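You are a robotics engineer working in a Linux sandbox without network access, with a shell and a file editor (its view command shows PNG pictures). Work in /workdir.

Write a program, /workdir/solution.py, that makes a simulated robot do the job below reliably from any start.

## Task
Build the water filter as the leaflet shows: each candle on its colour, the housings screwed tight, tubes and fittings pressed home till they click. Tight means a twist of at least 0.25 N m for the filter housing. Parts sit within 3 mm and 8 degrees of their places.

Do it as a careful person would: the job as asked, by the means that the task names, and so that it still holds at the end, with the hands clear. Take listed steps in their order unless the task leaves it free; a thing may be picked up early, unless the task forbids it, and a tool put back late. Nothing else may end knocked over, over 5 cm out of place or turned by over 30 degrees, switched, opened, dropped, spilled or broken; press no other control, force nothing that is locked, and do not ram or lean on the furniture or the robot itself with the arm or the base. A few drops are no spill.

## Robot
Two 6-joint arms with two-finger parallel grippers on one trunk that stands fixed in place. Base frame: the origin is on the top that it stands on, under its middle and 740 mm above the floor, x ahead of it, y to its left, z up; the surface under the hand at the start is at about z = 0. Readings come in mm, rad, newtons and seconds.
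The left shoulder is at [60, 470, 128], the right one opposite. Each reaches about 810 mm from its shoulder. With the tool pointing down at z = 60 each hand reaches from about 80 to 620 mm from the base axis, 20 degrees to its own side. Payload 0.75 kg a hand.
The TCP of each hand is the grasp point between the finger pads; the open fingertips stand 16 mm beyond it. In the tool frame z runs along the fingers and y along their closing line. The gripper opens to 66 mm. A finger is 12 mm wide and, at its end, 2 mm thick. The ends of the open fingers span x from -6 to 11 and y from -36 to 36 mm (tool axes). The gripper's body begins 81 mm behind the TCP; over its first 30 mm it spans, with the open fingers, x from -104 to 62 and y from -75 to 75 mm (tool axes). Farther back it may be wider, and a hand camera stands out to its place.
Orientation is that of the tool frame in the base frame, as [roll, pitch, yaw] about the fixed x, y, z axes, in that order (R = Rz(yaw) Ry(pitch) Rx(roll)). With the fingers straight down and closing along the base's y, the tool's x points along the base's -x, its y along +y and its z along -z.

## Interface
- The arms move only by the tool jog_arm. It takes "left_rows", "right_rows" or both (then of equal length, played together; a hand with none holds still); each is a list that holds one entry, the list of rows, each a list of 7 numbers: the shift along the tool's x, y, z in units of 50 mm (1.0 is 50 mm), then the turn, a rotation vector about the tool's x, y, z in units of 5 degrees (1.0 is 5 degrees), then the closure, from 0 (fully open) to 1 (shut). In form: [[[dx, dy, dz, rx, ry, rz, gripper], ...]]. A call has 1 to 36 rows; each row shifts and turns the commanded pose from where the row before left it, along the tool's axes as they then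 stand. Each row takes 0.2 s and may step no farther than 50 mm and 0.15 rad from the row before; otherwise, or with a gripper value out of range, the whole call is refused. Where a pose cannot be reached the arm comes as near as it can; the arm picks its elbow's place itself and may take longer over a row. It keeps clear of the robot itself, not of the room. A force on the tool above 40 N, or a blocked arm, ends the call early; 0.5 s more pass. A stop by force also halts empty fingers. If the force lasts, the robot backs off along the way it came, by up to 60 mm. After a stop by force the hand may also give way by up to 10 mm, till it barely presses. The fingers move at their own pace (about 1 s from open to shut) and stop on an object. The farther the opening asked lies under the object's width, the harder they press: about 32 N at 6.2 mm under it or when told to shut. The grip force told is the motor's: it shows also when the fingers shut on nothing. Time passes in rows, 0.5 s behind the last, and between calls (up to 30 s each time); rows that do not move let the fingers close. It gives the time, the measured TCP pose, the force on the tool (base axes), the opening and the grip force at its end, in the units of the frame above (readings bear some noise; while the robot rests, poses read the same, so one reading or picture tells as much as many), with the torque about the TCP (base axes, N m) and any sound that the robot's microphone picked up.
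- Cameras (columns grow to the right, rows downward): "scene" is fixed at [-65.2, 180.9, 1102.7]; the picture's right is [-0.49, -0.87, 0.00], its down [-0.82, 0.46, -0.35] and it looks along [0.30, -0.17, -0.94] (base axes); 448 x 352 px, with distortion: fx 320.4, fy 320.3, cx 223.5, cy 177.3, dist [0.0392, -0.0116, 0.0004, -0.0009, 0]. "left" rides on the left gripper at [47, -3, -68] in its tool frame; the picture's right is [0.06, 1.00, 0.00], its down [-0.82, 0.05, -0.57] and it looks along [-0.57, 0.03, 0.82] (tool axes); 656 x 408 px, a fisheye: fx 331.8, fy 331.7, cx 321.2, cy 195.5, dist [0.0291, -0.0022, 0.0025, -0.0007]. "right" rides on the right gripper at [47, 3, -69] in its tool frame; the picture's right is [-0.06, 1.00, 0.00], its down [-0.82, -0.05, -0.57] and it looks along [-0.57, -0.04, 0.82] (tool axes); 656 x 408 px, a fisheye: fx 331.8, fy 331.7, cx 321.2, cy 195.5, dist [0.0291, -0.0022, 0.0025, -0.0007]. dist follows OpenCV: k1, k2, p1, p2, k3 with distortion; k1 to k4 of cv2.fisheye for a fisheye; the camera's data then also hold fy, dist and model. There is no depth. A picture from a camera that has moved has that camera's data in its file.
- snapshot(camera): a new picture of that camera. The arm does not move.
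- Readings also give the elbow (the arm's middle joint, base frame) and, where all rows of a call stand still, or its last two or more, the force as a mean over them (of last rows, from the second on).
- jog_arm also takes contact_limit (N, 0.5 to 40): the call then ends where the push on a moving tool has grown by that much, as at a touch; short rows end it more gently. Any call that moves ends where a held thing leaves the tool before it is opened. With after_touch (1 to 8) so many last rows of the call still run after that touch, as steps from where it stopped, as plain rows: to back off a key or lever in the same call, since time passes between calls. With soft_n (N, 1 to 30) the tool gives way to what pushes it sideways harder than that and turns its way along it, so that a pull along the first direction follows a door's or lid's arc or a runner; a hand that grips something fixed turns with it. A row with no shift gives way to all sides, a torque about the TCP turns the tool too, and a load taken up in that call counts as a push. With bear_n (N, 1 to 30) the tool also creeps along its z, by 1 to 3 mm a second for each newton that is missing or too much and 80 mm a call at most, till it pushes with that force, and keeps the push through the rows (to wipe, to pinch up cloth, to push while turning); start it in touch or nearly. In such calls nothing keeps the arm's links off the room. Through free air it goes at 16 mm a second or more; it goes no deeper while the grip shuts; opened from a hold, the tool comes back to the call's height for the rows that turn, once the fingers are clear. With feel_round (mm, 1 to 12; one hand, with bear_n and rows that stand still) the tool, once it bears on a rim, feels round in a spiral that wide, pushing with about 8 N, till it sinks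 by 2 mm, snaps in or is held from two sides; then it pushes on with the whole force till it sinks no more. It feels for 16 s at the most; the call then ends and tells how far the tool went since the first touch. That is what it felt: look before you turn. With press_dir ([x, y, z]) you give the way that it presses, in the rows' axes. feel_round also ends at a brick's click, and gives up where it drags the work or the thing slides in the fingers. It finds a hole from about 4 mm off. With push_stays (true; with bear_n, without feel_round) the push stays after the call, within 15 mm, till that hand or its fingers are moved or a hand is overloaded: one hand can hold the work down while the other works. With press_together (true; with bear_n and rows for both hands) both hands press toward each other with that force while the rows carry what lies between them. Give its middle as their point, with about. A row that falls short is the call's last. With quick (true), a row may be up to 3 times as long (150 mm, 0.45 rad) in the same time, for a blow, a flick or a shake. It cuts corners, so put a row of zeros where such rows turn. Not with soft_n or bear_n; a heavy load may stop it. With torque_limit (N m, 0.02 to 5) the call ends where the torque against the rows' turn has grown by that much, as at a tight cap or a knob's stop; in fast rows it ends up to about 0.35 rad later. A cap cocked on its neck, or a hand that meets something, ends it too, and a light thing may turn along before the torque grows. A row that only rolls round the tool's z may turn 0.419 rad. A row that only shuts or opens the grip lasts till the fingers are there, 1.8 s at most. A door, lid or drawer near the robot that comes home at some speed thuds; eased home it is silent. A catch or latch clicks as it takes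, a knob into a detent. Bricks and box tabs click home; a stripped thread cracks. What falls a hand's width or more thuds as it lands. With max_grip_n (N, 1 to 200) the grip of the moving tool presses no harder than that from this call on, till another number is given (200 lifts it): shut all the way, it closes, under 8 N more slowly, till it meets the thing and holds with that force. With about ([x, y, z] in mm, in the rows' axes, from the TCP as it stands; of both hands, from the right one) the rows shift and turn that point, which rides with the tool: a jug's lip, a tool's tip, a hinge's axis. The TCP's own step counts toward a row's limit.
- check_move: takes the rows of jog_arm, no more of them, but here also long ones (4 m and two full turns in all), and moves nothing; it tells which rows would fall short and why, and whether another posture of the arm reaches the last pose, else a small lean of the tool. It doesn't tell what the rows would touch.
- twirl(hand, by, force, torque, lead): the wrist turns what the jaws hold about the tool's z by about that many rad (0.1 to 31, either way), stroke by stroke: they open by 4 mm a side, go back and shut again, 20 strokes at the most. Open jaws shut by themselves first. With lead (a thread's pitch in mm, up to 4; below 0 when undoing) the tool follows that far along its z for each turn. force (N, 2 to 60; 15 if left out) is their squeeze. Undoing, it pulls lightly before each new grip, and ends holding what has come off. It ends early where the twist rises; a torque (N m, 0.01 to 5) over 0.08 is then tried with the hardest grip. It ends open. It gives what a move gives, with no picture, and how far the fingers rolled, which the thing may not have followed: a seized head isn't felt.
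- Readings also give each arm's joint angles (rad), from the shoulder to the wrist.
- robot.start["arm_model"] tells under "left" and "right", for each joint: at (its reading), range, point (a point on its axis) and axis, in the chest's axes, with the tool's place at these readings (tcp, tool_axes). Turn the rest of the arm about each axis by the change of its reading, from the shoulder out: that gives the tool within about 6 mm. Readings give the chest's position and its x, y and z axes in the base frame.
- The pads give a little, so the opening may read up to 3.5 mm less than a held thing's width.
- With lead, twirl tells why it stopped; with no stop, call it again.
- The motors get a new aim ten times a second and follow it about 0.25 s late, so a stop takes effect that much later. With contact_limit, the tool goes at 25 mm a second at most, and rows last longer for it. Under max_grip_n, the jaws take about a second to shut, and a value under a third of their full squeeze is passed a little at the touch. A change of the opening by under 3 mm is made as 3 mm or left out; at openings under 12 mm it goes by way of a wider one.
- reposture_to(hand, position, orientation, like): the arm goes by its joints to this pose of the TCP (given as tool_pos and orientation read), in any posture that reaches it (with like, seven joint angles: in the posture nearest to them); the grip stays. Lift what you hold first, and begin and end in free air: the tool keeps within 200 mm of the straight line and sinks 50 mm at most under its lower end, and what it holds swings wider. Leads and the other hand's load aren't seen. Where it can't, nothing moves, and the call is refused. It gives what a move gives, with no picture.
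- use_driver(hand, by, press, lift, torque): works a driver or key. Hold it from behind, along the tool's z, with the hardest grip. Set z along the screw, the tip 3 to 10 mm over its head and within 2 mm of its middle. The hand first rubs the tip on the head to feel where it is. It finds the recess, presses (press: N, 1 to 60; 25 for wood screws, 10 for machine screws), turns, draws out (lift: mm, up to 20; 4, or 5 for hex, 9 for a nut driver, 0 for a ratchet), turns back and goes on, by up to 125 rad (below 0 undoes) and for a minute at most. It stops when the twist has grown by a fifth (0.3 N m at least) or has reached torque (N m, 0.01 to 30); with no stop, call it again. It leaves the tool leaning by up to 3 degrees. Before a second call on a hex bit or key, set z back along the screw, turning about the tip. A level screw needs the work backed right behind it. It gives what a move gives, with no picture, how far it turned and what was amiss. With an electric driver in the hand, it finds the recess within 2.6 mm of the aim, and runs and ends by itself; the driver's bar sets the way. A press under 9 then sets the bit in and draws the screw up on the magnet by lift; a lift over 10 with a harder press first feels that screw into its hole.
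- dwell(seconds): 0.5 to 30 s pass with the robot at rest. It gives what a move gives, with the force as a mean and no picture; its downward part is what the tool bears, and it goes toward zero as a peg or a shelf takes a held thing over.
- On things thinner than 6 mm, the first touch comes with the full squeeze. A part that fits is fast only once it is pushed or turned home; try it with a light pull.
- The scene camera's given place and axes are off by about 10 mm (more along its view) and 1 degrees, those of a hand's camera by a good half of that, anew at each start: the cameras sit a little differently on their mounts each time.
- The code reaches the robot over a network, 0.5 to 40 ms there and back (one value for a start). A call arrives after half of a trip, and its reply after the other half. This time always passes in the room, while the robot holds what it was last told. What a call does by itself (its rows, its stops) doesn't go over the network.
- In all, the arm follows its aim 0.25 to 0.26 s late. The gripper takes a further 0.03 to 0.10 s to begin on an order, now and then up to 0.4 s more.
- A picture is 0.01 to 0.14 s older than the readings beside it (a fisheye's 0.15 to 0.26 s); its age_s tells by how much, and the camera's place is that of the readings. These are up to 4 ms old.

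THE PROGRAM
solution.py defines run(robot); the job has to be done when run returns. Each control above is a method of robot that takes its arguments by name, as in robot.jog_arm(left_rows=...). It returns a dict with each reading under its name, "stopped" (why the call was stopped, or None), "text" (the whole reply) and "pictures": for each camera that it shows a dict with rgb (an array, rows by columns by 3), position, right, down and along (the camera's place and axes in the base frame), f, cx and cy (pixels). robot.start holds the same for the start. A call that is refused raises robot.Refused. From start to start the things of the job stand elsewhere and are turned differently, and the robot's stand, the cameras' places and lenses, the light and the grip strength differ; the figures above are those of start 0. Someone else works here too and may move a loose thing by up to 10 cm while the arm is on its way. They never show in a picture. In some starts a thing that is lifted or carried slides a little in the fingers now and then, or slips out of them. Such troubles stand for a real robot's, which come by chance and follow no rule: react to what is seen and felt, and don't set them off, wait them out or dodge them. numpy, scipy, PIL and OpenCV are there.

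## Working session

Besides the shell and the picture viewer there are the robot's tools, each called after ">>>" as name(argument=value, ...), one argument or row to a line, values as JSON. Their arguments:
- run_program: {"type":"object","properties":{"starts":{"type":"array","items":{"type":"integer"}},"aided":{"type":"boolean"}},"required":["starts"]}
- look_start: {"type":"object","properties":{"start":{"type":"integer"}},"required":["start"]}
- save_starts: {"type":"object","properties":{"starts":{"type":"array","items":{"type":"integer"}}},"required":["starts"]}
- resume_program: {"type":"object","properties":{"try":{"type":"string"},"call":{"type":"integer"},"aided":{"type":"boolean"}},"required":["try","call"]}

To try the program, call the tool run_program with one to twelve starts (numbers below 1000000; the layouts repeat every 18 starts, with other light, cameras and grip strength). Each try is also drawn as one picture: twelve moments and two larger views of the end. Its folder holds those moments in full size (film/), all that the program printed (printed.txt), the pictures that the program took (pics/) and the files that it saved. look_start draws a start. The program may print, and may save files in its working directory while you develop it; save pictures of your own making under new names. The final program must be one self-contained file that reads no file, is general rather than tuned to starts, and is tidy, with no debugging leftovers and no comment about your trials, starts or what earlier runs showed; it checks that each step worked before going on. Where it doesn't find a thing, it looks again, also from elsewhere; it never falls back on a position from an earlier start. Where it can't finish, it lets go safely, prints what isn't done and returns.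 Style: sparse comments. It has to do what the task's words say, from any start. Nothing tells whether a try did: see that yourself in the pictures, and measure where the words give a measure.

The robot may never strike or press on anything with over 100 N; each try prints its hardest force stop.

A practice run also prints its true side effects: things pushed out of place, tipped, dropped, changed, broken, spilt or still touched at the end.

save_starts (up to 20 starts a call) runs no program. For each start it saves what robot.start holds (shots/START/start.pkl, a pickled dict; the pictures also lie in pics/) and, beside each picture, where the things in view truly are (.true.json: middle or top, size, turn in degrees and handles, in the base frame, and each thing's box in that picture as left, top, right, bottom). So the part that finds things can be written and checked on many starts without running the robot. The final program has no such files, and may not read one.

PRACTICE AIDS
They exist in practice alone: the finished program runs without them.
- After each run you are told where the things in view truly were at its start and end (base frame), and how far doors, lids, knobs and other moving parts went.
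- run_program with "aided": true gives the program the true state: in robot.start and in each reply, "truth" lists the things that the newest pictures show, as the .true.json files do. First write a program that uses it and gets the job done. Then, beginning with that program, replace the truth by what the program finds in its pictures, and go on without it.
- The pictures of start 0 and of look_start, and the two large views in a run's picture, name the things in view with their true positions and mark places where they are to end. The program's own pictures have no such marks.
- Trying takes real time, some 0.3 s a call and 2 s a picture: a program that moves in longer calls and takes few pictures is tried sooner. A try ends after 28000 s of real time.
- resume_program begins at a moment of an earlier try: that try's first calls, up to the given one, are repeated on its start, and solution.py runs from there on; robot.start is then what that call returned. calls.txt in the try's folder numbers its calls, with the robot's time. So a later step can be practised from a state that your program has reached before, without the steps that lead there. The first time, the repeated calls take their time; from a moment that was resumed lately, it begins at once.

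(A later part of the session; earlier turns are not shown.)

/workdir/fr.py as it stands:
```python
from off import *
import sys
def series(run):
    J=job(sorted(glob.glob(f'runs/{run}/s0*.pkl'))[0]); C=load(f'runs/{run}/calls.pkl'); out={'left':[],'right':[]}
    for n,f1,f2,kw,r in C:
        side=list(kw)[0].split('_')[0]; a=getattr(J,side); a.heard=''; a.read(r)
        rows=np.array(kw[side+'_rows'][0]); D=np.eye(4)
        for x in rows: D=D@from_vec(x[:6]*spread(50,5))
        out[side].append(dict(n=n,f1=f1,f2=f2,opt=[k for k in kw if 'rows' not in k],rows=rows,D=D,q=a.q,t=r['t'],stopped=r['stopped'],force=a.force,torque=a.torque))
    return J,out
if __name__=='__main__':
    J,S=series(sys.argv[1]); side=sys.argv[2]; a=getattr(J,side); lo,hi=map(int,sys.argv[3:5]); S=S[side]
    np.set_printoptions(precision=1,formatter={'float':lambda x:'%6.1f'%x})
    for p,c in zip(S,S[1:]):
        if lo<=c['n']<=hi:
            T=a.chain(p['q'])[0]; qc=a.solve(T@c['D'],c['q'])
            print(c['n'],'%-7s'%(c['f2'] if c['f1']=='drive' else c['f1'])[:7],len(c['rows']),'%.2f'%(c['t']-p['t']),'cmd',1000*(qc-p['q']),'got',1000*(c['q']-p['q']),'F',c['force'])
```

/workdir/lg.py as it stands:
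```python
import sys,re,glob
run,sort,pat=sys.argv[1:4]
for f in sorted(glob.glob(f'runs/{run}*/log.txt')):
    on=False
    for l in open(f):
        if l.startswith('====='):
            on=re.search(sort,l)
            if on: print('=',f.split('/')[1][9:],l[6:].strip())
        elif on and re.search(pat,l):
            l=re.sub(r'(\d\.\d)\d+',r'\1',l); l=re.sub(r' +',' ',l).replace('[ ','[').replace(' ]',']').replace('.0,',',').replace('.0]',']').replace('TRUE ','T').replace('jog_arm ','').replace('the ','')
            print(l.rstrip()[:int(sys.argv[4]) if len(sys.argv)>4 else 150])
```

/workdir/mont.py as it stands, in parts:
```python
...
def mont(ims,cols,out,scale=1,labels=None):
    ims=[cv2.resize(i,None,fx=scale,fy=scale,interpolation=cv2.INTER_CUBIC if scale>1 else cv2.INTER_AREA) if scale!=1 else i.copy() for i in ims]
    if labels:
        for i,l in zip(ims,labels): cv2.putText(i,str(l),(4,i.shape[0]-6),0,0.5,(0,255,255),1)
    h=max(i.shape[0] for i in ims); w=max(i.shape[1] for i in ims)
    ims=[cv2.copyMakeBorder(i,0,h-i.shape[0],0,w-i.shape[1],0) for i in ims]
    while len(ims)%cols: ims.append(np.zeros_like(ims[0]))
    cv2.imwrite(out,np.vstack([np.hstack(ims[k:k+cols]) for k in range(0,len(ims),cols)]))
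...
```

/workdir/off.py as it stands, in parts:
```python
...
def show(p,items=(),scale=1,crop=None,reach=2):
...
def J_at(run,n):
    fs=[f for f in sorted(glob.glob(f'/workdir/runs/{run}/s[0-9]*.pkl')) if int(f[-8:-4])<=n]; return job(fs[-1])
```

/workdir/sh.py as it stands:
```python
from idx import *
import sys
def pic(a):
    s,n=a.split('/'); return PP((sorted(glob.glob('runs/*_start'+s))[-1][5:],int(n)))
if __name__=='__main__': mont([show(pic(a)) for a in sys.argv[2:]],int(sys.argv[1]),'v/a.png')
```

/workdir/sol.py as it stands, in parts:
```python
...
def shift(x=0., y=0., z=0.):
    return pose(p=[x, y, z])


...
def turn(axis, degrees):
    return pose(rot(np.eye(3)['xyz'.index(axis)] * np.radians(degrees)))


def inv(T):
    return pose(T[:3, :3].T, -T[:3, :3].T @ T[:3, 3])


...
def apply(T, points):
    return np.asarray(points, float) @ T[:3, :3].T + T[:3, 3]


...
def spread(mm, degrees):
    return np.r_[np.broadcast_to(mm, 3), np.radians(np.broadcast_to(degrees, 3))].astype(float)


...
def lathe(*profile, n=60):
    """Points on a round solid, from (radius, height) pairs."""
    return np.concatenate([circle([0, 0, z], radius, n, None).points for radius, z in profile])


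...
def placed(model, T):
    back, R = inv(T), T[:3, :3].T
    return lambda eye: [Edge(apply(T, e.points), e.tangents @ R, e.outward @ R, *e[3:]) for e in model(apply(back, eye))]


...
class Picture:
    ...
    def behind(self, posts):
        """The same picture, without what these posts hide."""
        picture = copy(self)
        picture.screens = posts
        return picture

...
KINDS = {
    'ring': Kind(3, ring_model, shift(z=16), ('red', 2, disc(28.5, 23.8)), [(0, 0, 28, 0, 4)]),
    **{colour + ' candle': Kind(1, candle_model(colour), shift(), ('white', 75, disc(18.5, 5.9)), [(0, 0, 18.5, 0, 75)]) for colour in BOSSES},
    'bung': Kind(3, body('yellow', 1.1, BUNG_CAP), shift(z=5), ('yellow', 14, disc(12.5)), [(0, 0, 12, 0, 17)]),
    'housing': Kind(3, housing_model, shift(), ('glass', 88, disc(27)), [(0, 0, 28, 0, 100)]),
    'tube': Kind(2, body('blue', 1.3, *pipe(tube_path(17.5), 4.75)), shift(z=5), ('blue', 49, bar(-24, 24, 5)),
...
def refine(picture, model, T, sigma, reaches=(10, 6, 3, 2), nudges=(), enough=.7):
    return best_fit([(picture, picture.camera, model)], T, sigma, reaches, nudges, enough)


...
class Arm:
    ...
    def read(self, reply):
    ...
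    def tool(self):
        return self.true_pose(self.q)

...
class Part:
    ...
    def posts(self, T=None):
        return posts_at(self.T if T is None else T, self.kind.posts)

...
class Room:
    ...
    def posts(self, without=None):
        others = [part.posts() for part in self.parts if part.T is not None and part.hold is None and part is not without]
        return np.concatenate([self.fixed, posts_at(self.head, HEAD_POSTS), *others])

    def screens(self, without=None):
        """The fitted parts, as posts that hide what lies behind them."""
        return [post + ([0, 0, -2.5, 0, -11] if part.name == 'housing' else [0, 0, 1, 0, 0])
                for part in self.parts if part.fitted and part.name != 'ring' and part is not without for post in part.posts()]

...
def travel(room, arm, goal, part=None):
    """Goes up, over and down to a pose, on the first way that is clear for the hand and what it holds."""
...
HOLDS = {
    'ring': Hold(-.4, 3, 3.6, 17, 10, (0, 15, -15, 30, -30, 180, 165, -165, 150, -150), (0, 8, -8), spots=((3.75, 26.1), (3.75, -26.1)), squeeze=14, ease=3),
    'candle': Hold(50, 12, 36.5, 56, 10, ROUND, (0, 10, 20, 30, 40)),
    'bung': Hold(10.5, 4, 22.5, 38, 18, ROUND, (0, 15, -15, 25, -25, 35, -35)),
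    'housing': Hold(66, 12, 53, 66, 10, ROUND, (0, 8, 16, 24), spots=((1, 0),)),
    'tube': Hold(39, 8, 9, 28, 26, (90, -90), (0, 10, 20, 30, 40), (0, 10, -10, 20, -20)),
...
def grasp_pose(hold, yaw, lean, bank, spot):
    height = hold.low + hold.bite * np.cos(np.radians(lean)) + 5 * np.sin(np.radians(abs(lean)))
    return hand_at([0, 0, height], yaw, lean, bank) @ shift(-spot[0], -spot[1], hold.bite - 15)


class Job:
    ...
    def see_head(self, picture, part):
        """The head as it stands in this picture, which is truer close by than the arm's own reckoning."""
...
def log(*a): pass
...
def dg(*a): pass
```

View /workdir/v/a.png

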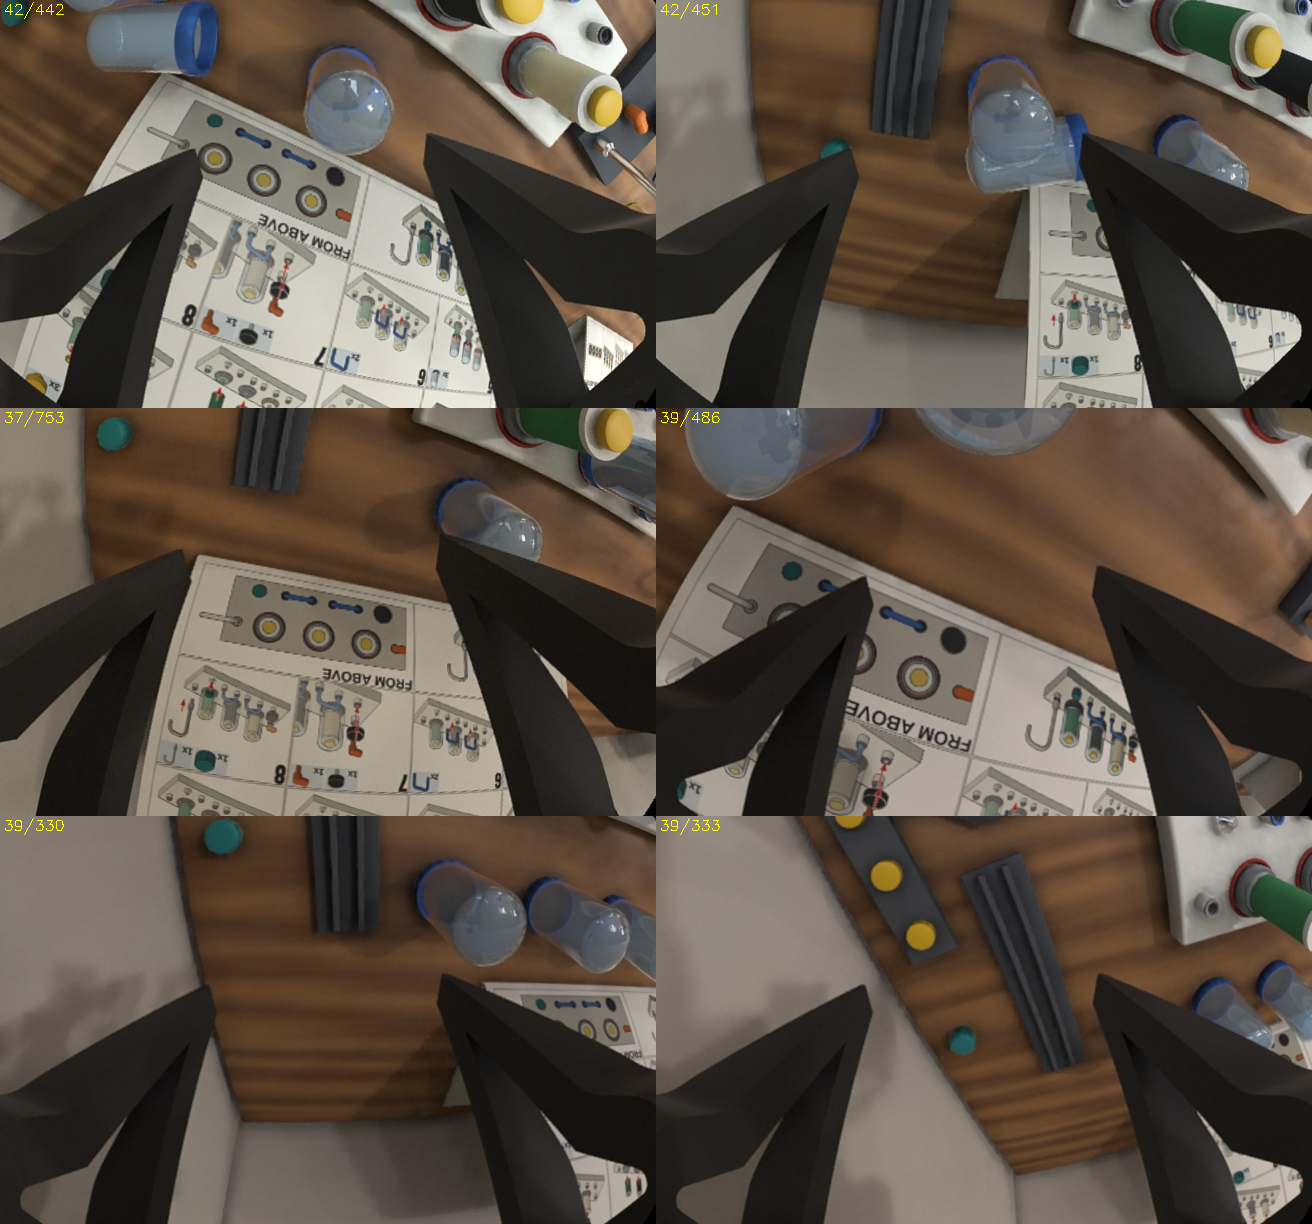

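```bash
cd /workdir && export OMP_NUM_THREADS=1 && python3 lg.py 028_start46 'ring' '' 170 | sed -n '1,12p;55,75p'; python3 lg.py 028_start46 'tube' '' 170 | head -14; python3 lg.py 028_start46 'housing' '' 170 | head -24; python3 sh.py 2 46/81 46/84 46/837 46/840
```

```text
= 46 ring 61 69.8
 plan ('right', 0, 45, 0, 0, (3.7, 26.1), 0, 1.4)
 track 67 [0.3 -0.0 0.0 0.0 0. 0.] 94 99
 track 70 [0.0 -0.0 -0.3 0.0 0.0 -0.] 85 86
 at [0.1 -0.1 -0.2 0.1 -0.0 -0]
 width 3.4 14.2
 #74 t=88 stopped in row 17 (right hand): held thing left tool []
 TROUBLE 74 right arm met something on its way
 confirm 81 [-5.9 -6.3 0.0 0.9 -0.6 -0.8] 41 120
 not seen 81 [315.9 -85.7]
 confirm 84 [-10.6 -2.6 -0.5 1.1 -0.6 7.2] 38 111
 not seen 84 [235.9 -85.7]
 plan ('right', 15, 45, 0, 0, (3.7, -26.1), 0, 1.4)
 track 190 [0.3 0.2 0.1 0.0 -0.0 0.] 99 99
 track 193 [0.1 -0.2 -0.0 0.0 -0.0 0.] 86 86
 at [0.0 -0.8 -0.2 0.2 0.2 0.2]
 width 3.8 13.0
 hand 200 [0.0 0.2 -1.0 0.7 0.4 0.2] 63 63
 head [0.7 0.4 0.1 -0.1 -0.0 -0.1] 100 143
 hook 204 [-0.0 -2.7 19.5 8. 2.2 -0.4] [-0.2 0.9 0.] [3.8 5. -2.7]
 hook 208 [-0.5 -3.2 11.9 8.0 2.6 0] [-0.2 0.9 0.] [3.1 3.7 -3.6]
 hook 213 [0.2 0.2 12.2 7.8 1.8 -0.7] [-0.2 0.9 0.] [2. -1.7 2.]
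 head [0.8 0.2 0.0 -0.0 -0.0 0.] 216 266
 AFTER ring 218 [-0.2 -0.1 8.5 2.4 12.8 -0] 75 87 T[304, -164] z[31, 50] tilt 14 yaw -58.0
 head [0.4 0.3 0.2 -0.0 -0.1 -0] 186 202
 nudge [1.0 -1.2 10.2 0.1 -0.2 0.1] [1.3 -0.4 3.3] T[303, -164] z[30, 34] tilt 0 yaw -59.0
 nudge [1.0 -0.0 10.8 0.1 -0.1 0.2] [4.7 0.7 8.2] T[303, -164] z[30, 34] tilt 0 yaw -59.0
 nudge [1.1 -0.0 10.7 0.1 -0.5 0.3] [2.2 -4.4 16.6] T[303, -164] z[30, 34] tilt 0 yaw -59.0
 head [0.5 0.2 0.2 -0.0 -0.0 -0] 240 279
 AFTER ring 230 [-0.7 0.3 0.3 -0. 0.5 0.] 52 68 T[303, -164] z[30, 34] tilt 0 yaw -59.0
STATE 231
= 46 ring 231 285.8
 #235 t=290 check_move ['every row is in reach']
= 46 tube 812 1038.8
 not seen 815 [368.6 123]
 plan ('right', 90, 90, 20, -20, (3.7, 0), 9.5, 1.8)
 track 821 [0.0 -0.0 0.4 -0.0 0.0 -0.1] 125 136
 track 824 [-0.2 -0.3 -0.2 0.0 -0.1 -0.1] 128 139
 at [-1.5 -2.9 -3.6 0.2 -0.3 -0]
 width 8.0 32.4
 #832 t=1063 stopped in row 5 (right hand): held thing left tool []
 TROUBLE 832 right arm met something on its way
 confirm 837 [0. 0. 0. 0. 0. 0.] 0 166
 not seen 837 [360.6 97.5]
 confirm 840 [0. 0. 0. 0. 0. 0.] 0 169
 not seen 840 [280.6 97.5]
 confirm 843 [-5.2 2.3 -0. -0.2 -0.3 23] 3 134
= 46 housing 521 616.7
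 plan ('right', 60, 45, 8, 0, (1, 0), 0.4, 0.3)
 track 527 [-0.1 -0.0 -0.2 -0.0 0.2 -0.] 84 110
 track 530 [0.7 0.8 -0.7 0.1 0.1 0.] 74 125
 at [0.3 0.0 -0.6 -0.2 0.3 0.1]
 width 53.6 33.0
 hand 537 [-1.5 -0.0 -0.1 0.0 2.4 -0] 92 109
 head [0.4 -0.3 0.1 -0.0 -0.0 0.1] 49 59
 hand 544 [2.1 0.1 -1.1 0.2 -1.5 -0.1] 74 102
 head [0.6 -0.1 -0.2 0.0 0.0 -0] 40 53
 over 552 [-0.9 1.0 14.2 -0.1 -0.2 -0] [1.7 9.3 4.]
 in [1.8 4.2 12.7 1.1 -0.5 0.4] [0.1 5.4 14.5]
 TROUBLE 553 housing does not get down to its thread
 hand 559 [-0.9 -0.0 0.1 -0.3 2.1 0.1] 78 107
 head [0.0 -0.6 0.2 0. -0.0 0.1] 45 54
 hand 565 [1.8 0.0 -1.1 -0.2 -1.2 0.1] 84 97
 head [-0.3 -1.3 1.3 0.1 0.0 0.2] 40 50
 over 569 [-0.2 0.1 12.7 0.1 -0.8 0.1] [4.1 6.8 -1.3]
 in [1.1 1.9 12.1 0.9 -0.4 -0] [-3.9 -4.4 7.7]
 turn 576 137 [-2.9 -0.3 0.9 0.2 -0.0 136.4] [-2.8 -2.8 -0.4] [-0.7 0.0 0.1] T[296, -75] z[42, 142] tilt 0 yaw 122.0
 turn 583 274 [-3.1 1.6 0.1 0.0 -0.6 136.3] [3.9 6.3 0.6] [-0.4 0.0 0.1] T[293, -75] z[41, 141] tilt 0 yaw -15.0
 turn 590 410 [-4.7 2.6 3.4 -0.4 0.1 136.1] [3.4 7.5 -0.5] [-0.4 0.2 0.1] T[294, -75] z[40, 140] tilt 0 yaw -151.0
 turn 595 547 [-1.7 -0.7 0.0 -1.1 -0.9 136.6] [1.2 3.9 -1.] [-0.2 -0.0 0.1] T[297, -75] z[39, 139] tilt 0 yaw 72.0
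 turn 601 684 [-1.3 -1.5 1.0 -0.0 -0.5 136.5] [1.6 2.6 0.5] [-0.7 0.0 0.2] T[296, -75] z[37, 137] tilt 0 yaw -65.0
```

View /workdir/v/a.png

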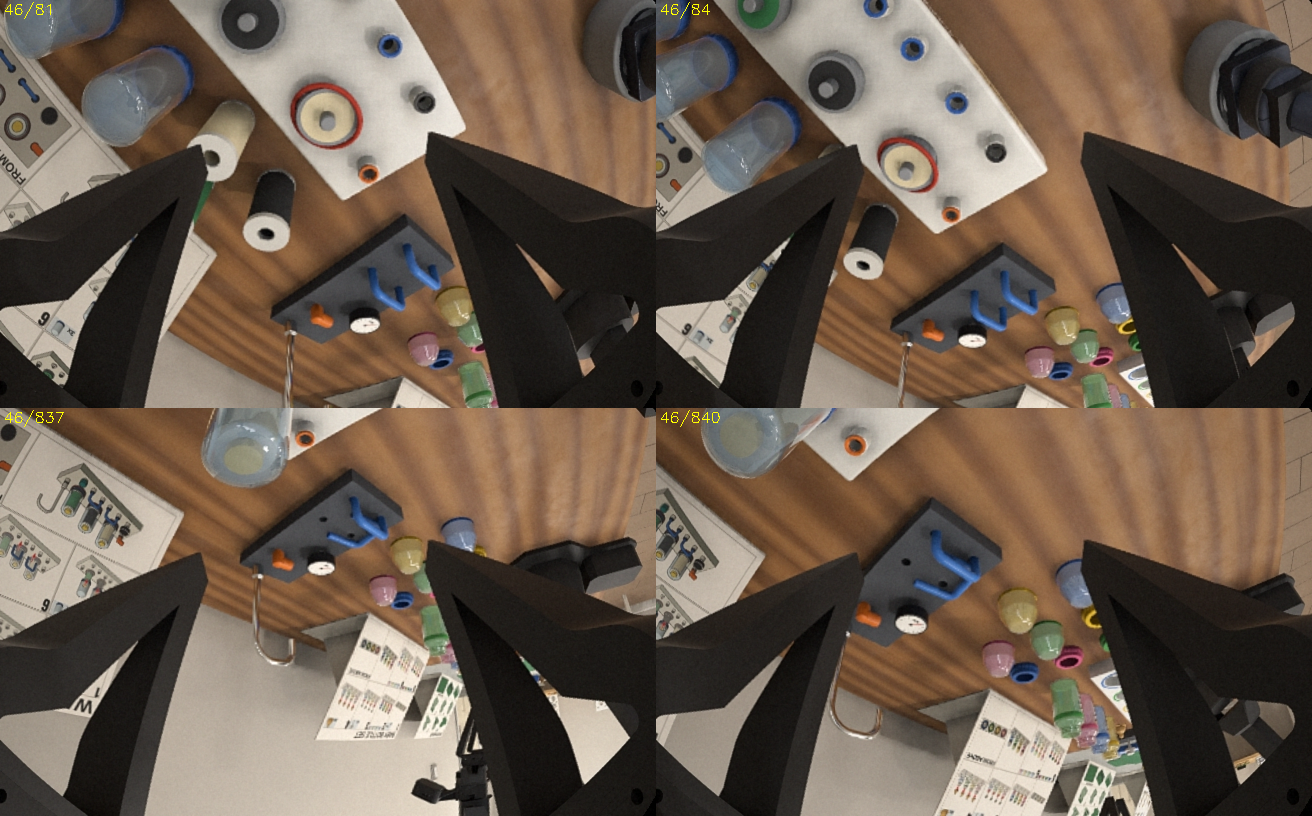

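```bash
cd /workdir && export OMP_NUM_THREADS=1
python3 lg.py 028_start41 'tube' '' 130 | sed -n '2,14p'; python3 fr.py 028_start41 right 657 670 | cut -c1-200; cat > t8.py <<'E'
from sh import *
ims=[]
for a,yaw,there,lean in (('40/880',0,15,0),('44/905',0,15,0),('45/869',0,15,0),('38/825',72,150,-25)):
    p=pic(a); J=J_at('028_start'+a[:2],int(a[3:])); part=next(q for q in J.room.parts if q.name=='knob'); hold=inv(grasp_pose(HOLDS['knob'],yaw,lean,0,(3.75,0))); pads=shift(4,0,7)
    m=placed(part.kind.model,inv(pads)@hold); f=refine(p,m,p.tool@pads,spread((1,.3,1),(.3,2,.5)),(16,10,6,3,2)); part.T=f.T@inv(pads)@hold; H=J.see_head(p,part)
    print(a,dg(inv(p.tool@pads)@f.T),dg(inv(J.room.head)@H))
    q=p.behind(J.room.screens(part)+list(part.posts())); im=show(q,[(H,J.room.assembly)]); im[-200:,:200]=show(p,[(f.T,m)],1.25,(apply(part.T,[0,0,10]),80)); ims.append(im)
mont(ims,2,'v/a.png')
E
python3 t8.py;  python3 lg.py 028_start4[045] 'knob' 'track|at|width' 130
```

```text
 plan ('right', 90, 90, 30, -20, (3.7, 0), 9.8, 7.3)
 track 649 [-0.9 -0.1 0.1 -0.0 -0.0 0.1] 114 123
 track 652 [-0.1 -0.1 -0.3 0.1 -0.1 -0.2] 110 130
 at [0.5 -0.7 -0.3 0.0 0.1 0]
 width 8.1 32.9
 hand 659 [-1.5 -0.2 -1.4 0.1 -10.4 0.4] 77 134
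 head [0.0 0.7 0.4 0.0 -0.0 -0] 144 166
 over 667 [2.2 -3.6 22. -0.3 0.2 -0.4] T[264, -209] z[48, 106] tilt 6 yaw -85.0
 in [6.8 -0.4 21.7 0.6 -1.2 -0.4] [2.9 -8.5 24.3]
 #669 t=904 stopped in row 5 (right hand): it sank and bears again, or is held from two sides ['right tool went since first touch:
 felt [-14.0 1.6 3.8 0.2 1.4 1.4] [0.8 -1.3 -1.4]
 hand 671 [2.6 -0.5 0.4 0.1 -34. -0.8] 32 107
 seen [-14.0 1.6 3.8 0.2 1.4 1.4] T[254, -206] z[42, 96] tilt 20 yaw -84.0
657 move    2 1.00 cmd [  11.2   26.8    8.8  -32.0  -24.7   33.6] got [   0.2   25.6    5.6  -22.7  -17.3   17.7] F [   2.8   -0.4    3.4]
658 look    1 0.70 cmd [   0.0   -0.0    0.0   -0.0   -0.0    0.0] got [   1.5    0.7    0.3   -5.5   -1.3    5.9] F [   0.7    0.0    4.3]
660 settle  2 1.40 cmd [ 140.7   36.1  -85.3 -546.2   35.4  595.2] got [ 143.0   38.5  -67.9 -548.4   32.8  608.6] F [  -3.2   -6.3   -2.5]
661 settle  2 0.90 cmd [   0.0   12.1    0.0   82.0   49.4  -92.5] got [  -0.6    8.9   -7.2   75.0   49.4  -92.0] F [  -3.9   -3.6    0.5]
662 settle  1 0.80 cmd [  -0.0    9.5   -0.0  -12.4    9.5   22.7] got [   1.5    3.5   -4.9   -7.4    6.7   14.3] F [  -4.6   -5.4    6.4]
663 settle  1 0.70 cmd [   0.0    9.0   -0.0   -0.6   10.0    2.5] got [   0.4    4.3   -6.3   -4.8    8.0   11.2] F [  -3.2   -7.1    8.3]
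664 settle  1 0.80 cmd [ -21.7    1.3   11.5   41.5  -10.6  -56.9] got [ -16.9    1.3    1.9   36.7   -9.1  -46.9] F [  -1.9    0.3   12.5]
665 settle  1 0.80 cmd [   0.0   -0.0    9.7   10.7    6.8  -11.5] got [  -5.6   -0.4    2.7    9.5   -1.6  -13.4] F [   2.2    3.4   15.0]
666 settle  1 0.70 cmd [  -0.0    4.4   -0.0   16.6   14.3  -15.6] got [  -5.3   -2.3    2.8    5.2   16.1   -8.3] F [   0.3   -2.4   14.5]
667 settle  1 0.80 cmd [  14.7    2.8    7.0  -22.3  -15.7   31.9] got [   1.5    2.6   -0.2  -10.4    0.2   13.0] F [   2.5   -6.1   19.4]
668 move    3 1.10 cmd [  13.2   12.2   16.3   -4.9  -35.8    9.8] got [   2.3    0.9   11.9  -16.8  -43.5   14.5] F [   2.9   -8.5   24.3]
669 push    5 16.00 cmd [   0.0   -0.0    0.0   -0.0   -0.0    0.0] got [  28.3   17.6   39.4   57.7  -19.0  -40.9] F [   0.8   -1.3   -1.4]
670 look    1 0.80 cmd [   0.0   -0.0    0.0    0.0   -0.0    0.0] got [   0.0   -0.0    0.0    0.0   -0.0    0.0] F [  -0.4   -1.4   -1.2]
= 40 knob 864 1140.7
 track 870 [0.3 -1.0 -0.1 0.0 -0.0 -11.1] 48 90
 track 873 [1.6 -0.4 -0.3 -0.0 -0.0 0.1] 46 90
 at [0.4 1.0 0. 0.3 0.5 0.1]
 width 26.2 28.1
= 44 knob 886 1095.4
 track 892 [0.1 -0.2 0.2 0.0 -0. -3] 57 89
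 track 895 [0.9 0.1 -0.3 -0.0 -0.0 -0.3] 35 89
 at [-0.0 0.4 0.1 0.1 0.1 0.1]
 width 26.0 30.0
= 45 knob 849 1103.1
 track 855 [0.4 0.1 0.3 0.0 0.0 -3.7] 67 88
 track 858 [0.5 0.2 -0.1 -0.0 -0.0 -0.5] 32 89
 at [0.0 0.2 0.4 -0.1 -0.0 0.3]
 width 26.0 33.1Traceback (most recent call last):
  File "/workdir/t8.py", line 5, in <module>
    m=placed(part.kind.model,inv(pads)@hold); f=refine(p,m,p.tool@pads,spread((1,.3,1),(.3,2,.5)),(16,10,6,3,2)); part.T=f.T@inv(pads)@hold; H=J.see_head(p,part)
                                                                                                                                               ~~~~~~~~~~^^^^^^^^
  File "/workdir/sol.py", line 1333, in see_head
    if apart(found.T @ part.place, room.head @ part.place) > 2.5 and found.hits > 50:
             ~~~~~~~~^~~~~~~~~~~~
ValueError: matmul: Input operand 1 does not have enough dimensions (has 0, gufunc core with signature (n?,k),(k,m?)->(n?,m?) requires 1)
```

```bash
cd /workdir && export OMP_NUM_THREADS=1 && sed -i "s/; H=J.see_head(p,part)/; part.place=dict(STEPS)['knob']; H=J.see_head(p,part)/" t8.py && sed -i '$d' t8.py && cat >> t8.py <<'E'
p=pic('41/659'); hold=inv(grasp_pose(HOLDS['tube'],90,30,-20,(3.75,0))); m=placed(KINDS['tube'].whole,inv(pads)@hold)
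for a in (0,-10,-16,-22):
    f=refine(p,m,p.tool@pads@turn('y',a),spread((1,.3,1),(.3,2,.5)),(16,10,6,3,2)); print(a,dg(inv(p.tool@pads)@f.T),f[1:])
    if a==-10: ims.append(show(p,[(f.T,m)]))
ims.append(show(pic('41/652')))
mont(ims,2,'v/a.png')
E
python3 t8.py
```

```text
40/880 [-0.01 -0.23  0.3   0.02  0.2   0.05] [ 0.    0.    0.37 -0.06 -0.1  -0.  ]
44/905 [-0.36 -0.15  2.23  0.04 -2.17 -0.01] [ 0.4  -0.26  0.49  0.01 -0.06 -0.01]
45/869 [-1.4  -0.11  1.52  0.   -1.5   0.06] [ 1.61 -0.45 -0.39 -0.08 -0.05 -0.45]
38/825 [ 0.48 -0.06 -0.5  -0.   -0.42 -0.01] [-0.15  0.16  0.61  0.06 -0.06  0.09]
0 [-0.77  0.85  1.51 -0.8  -6.74  0.77] (60, 146)
-10 [-1.39 -0.13 -0.95 -0.26 -9.    1.2 ] (70, 140)
-16 [-2.04 -0.34 -1.16 -0.09 -9.73  0.71] (77, 137)
-22 [ -2.06  -0.24  -1.52   0.08 -10.78   0.39] (77, 133)
```

View /workdir/v/a.png

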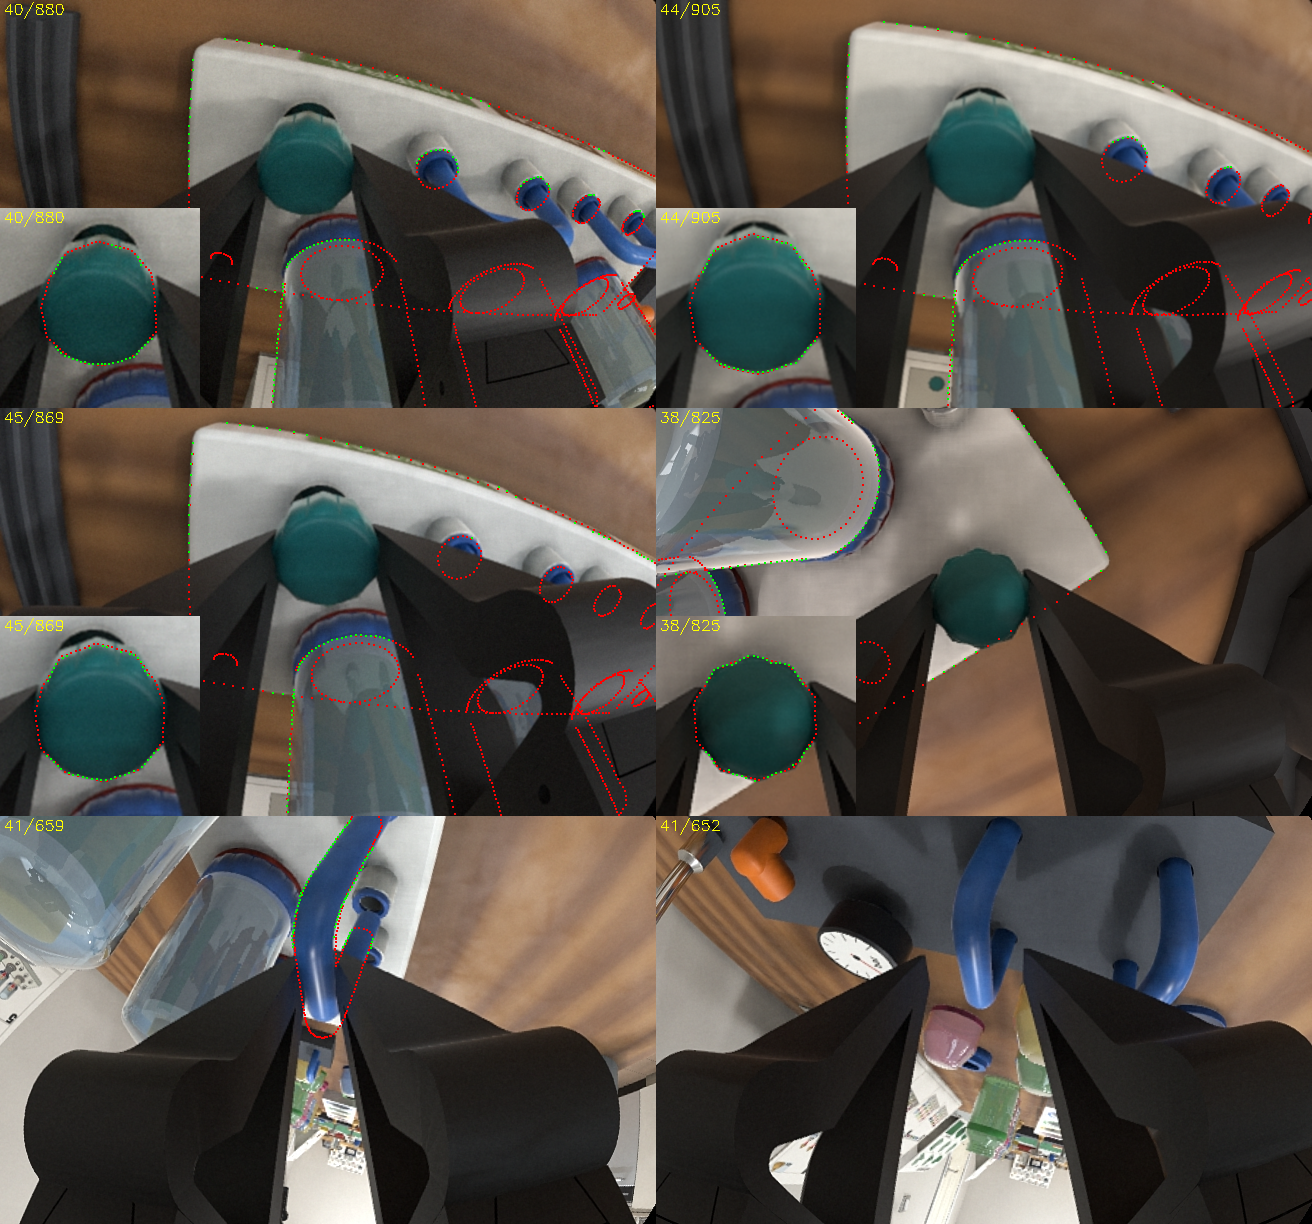

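```bash
cd /workdir && export OMP_NUM_THREADS=1 && python3 lg.py 028_start4[45] 'knob' '' 130 | cut -c1-110 | tail -42; cat > t8.py <<'E'
from sh import *
import re
ims=[]
for s,yaw,there,lean in ((44,0,15,0),(45,0,15,0),(48,36,30,15)):
  L=open(f'runs/028_start{s}/log.txt').read().split('===== knob')[1]
  for n in [re.findall(r' track (\d+)',L)[-1],*re.findall(r' hand (\d+)',L)[-2:]]:
    a=f'{s}/{n}'
    p=pic(a); J=J_at('028_start'+a[:2],int(a[3:])); part=next(q for q in J.room.parts if q.name=='knob'); hold=inv(grasp_pose(HOLDS['knob'],yaw,lean,0,(3.75,0))); pads=shift(4,0,7)
    m=placed(part.kind.model,inv(pads)@hold); f=refine(p,m,p.tool@pads,spread((1,.3,1),(.3,2,.5)),(16,10,6,3,2)); part.T=f.T@inv(pads)@hold
    ims.append(show(p,[(f.T,m),(J.room.head@shift(-66.9,-120),lathe((13,30),(3,46),n=30))],2.5,(apply(part.T,[0,0,5]),80)))
mont(ims,3,'v/a.png')
E
python3 t8.py
```

```text
 hand 925 [-0.1 0.0 -0.0 0.0 0.1 0] 47 58
 seen [2.4 -1.1 7.7 0.5 0.3 -1]
 hand 929 [-1.4 -0.0 0.5 0. 8.2 0] 47 60
 head [1.3 -0.2 0.1 -0.0 -0.0 -0.3] 72 115
 over 934 [1.8 0.3 14.2 0.3 -0.3 0]
 in [0.2 -0.3 7.2 -0.1 -0.1 0.4] [2.5 -0.5 3.9]
 in [1.6 0.0 3.5 0.0 -0.2 -0.2] [1.6 0.1 5.6]
 hand 938 [-0.1 -0.0 0.3 0.0 -0.8 0] 44 59
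 seen [3.5 -0.0 3.2 0.0 -1.0 -0.2]
 press 12 [3.4 -0.1 3.0 0.0 -1.0 -0.2] [1.2 -0.1 11.8]
 press 16 [3.5 -0.3 1.8 0.0 -0.9 -0.2] [0.4 0.3 10.6]
 press 20 [3.5 -0.4 1.8 0.0 -0.9 -0.4] [3.6 2.9 13.4]
 press 24 [3.5 -0.4 1.7 0.0 -0.9 -0.5] [-0.9 -0.5 22.6]
 press 28 [3.6 -0.4 1.4 0.1 -0.9 -0.4] [3. 3. 20.7]
 press 31 [3.7 -0.6 -2.5 0.0 -0.7 -0.7] [4.9 2.4 18.6]
 #945 t=1178 ['heard: snap']
 press 34 [3.9 -0.6 -4.1 0.0 -0.7 -0.7] [4.5 3.1 27.8] snap
 AFTER snap 948
STATE 949
END 954 1190.7
= 45 knob 849 1103.1
 plan ('right', 0, 15, 0, 0, (3.7, 0), 0.3, 1.9)
 track 855 [0.4 0.1 0.3 0.0 0.0 -3.7] 67 88
 track 858 [0.5 0.2 -0.1 -0.0 -0.0 -0.5] 32 89
 at [0.0 0.2 0.4 -0.1 -0.0 0.3]
 width 26.0 33.1
 hand 869 [-2.0 -0.0 2.9 0.0 -0.4 0] 45 57
 head [1.5 -0.4 -0.3 -0.0 -0.0 -0.4] 74 117
 over 874 [-0.1 -0.5 12.7 0.1 0.2 0.2]
 in [1.6 -0.2 8.5 -0.0 -0.3 0.1] [0.3 -1.7 5.5]
 in [2.1 0.2 4.7 0. -0.4 -0] [4.2 -0.7 4.1]
 hand 878 [-0.1 -0.0 0.0 -0. 0.0 0] 45 57
 seen [2.2 0.2 4.6 0. -0.4 -0.1]
 down [2.3 0.3 2.3 0.2 -0.6 -0.1] [6.7 2.8 5.6]
 press 12 [2.3 0.2 -0.9 0.2 -0.3 0.3] [1.7 0.4 3.6]
 press 16 [2.6 0.2 -1.5 0.2 -0.5 0.3] [1.5 0.1 15.3]
 press 20 [2.7 0.2 -1.6 0.2 -0.5 0.5] [0.6 1.1 17.6]
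 #883 t=1139 ['heard: snap']
 press 24 [2.8 -0. -2.8 0.0 -0.4 0.6] [2. 0.9 17.] snap
 AFTER snap 886
STATE 887
END 892 1150.6
```

View /workdir/v/a.png

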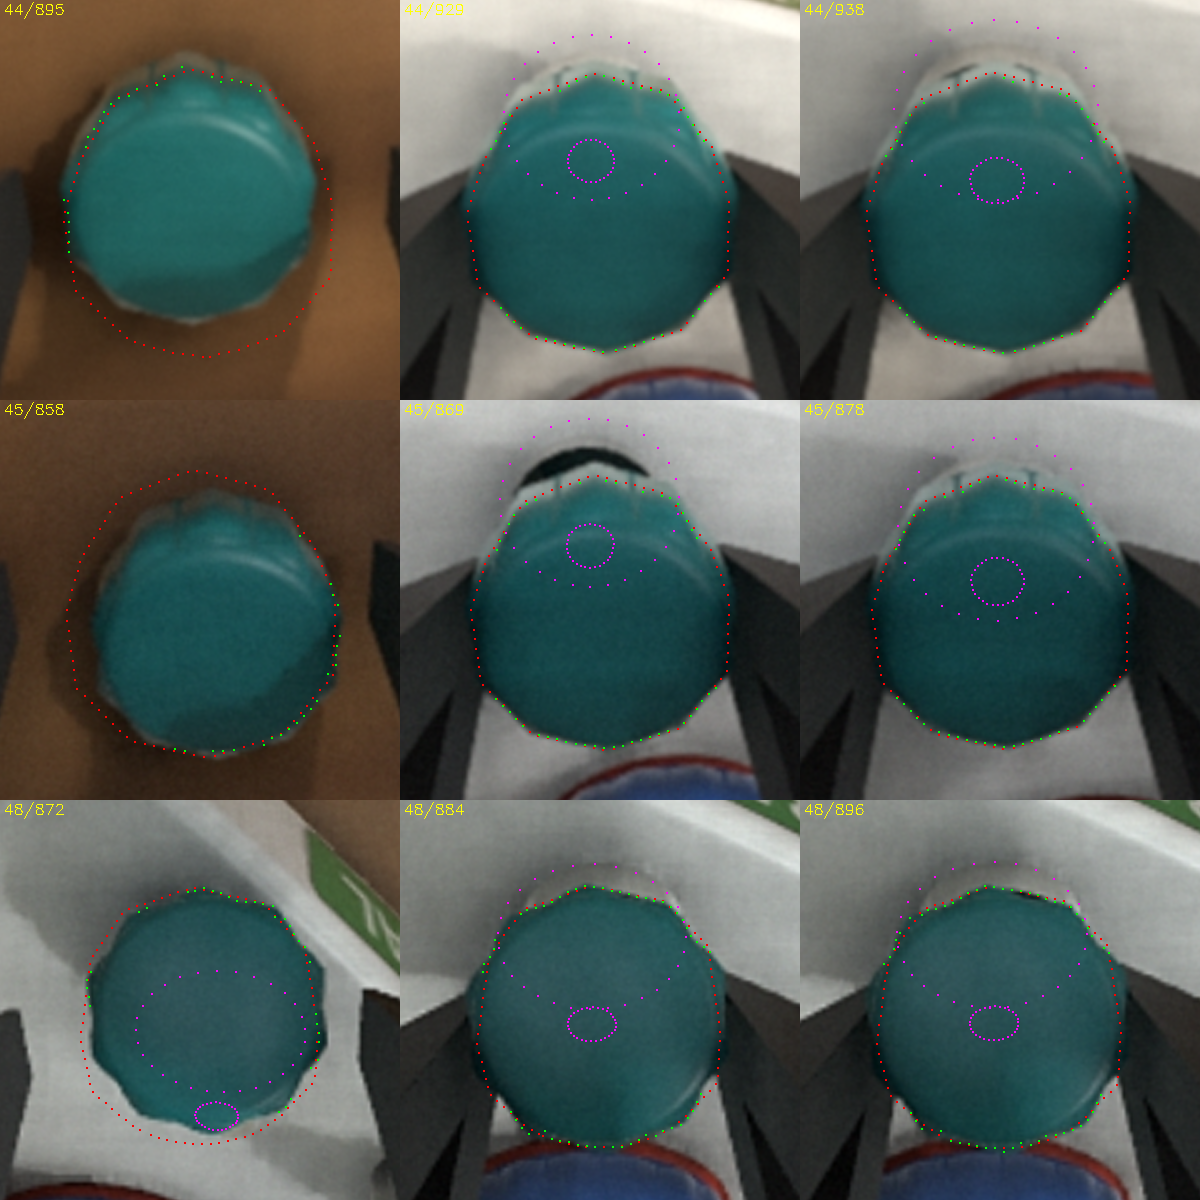

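```bash
cd /workdir && export OMP_NUM_THREADS=1 && cp -r src src_028
python3 fallen.py
```

```text
30 bung (89, [5, 22], 0) | 30 bung (33, [-1, 23], 167) | 30 bung (76, [0, 17], 180) | 32 bung (10, [139, 157], 2) | 32 bung (96, [-8, 27], 49) | 32 bung (152, [0, 17], 0) | 36 bung (7, [-6, 25], 49) | 36 bung (129, [5, 22], 0) | 36 bung (337, [-4, 28], 90) | 30 cream c (86, [-1, 40], 90) | 30 black c (78, [0, 37], 90) | 30 green c (32, [-2, 40], 90) | 32 cream c (69, [0, 75], 0) | 32 black c (34, [-6, 44], 90) | 32 green c (92, [0, 75], 180) | 36 cream c (50, [-2, 40], 90) | 36 black c (3, [30, 105], 0) | 30 elbow (222, [0, 16], 90) | 32 elbow (110, [21, 37], 90) | 36 elbow (31, [7, 38], 99) | 30 gauge (2, [21, 63], 0) | 32 gauge (12, [2, 69], 58) | 36 gauge (62, [0, 42], 180) | 30 housing (253, [-1, 75], 79) | 30 housing (102, [-11, 67], 91) | 32 housing (142, [-6, 83], 105) | 32 housing None | 32 housing None | 36 housing (71, [-9, 91], 110) | 36 housing (67, [-11, 67], 91) | 36 housing (51, [0, 111], 68) | 30 knob None | 36 knob None | 30 ring (40, [0, 4], 180) | 30 ring (4, [134, 139], 1) | 30 ring (43, [2, 38], 151) | 32 ring (75, [-2, 43], 139) | 32 ring (18, [-5, 46], 42) | 32 ring (15, [0, 4], 0) | 36 ring (45, [-1, 29], 154) | 36 ring (5, [0, 14], 9) | 36 ring (25, [-6, 42], 145) | 22 ring (5, [0, 35], 31) | 30 spout None | 32 spout None | 36 spout None | 30 tube (187, [0, 10], 90) | 30 tube (297, [0, 10], 90) | 32 tube (124, [-3, 44], 93) | 32 tube (202, [-1, 21], 90) | 36 tube (54, [0, 10], 90) | 36 tube (49, [-1, 20], 90) | 
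```

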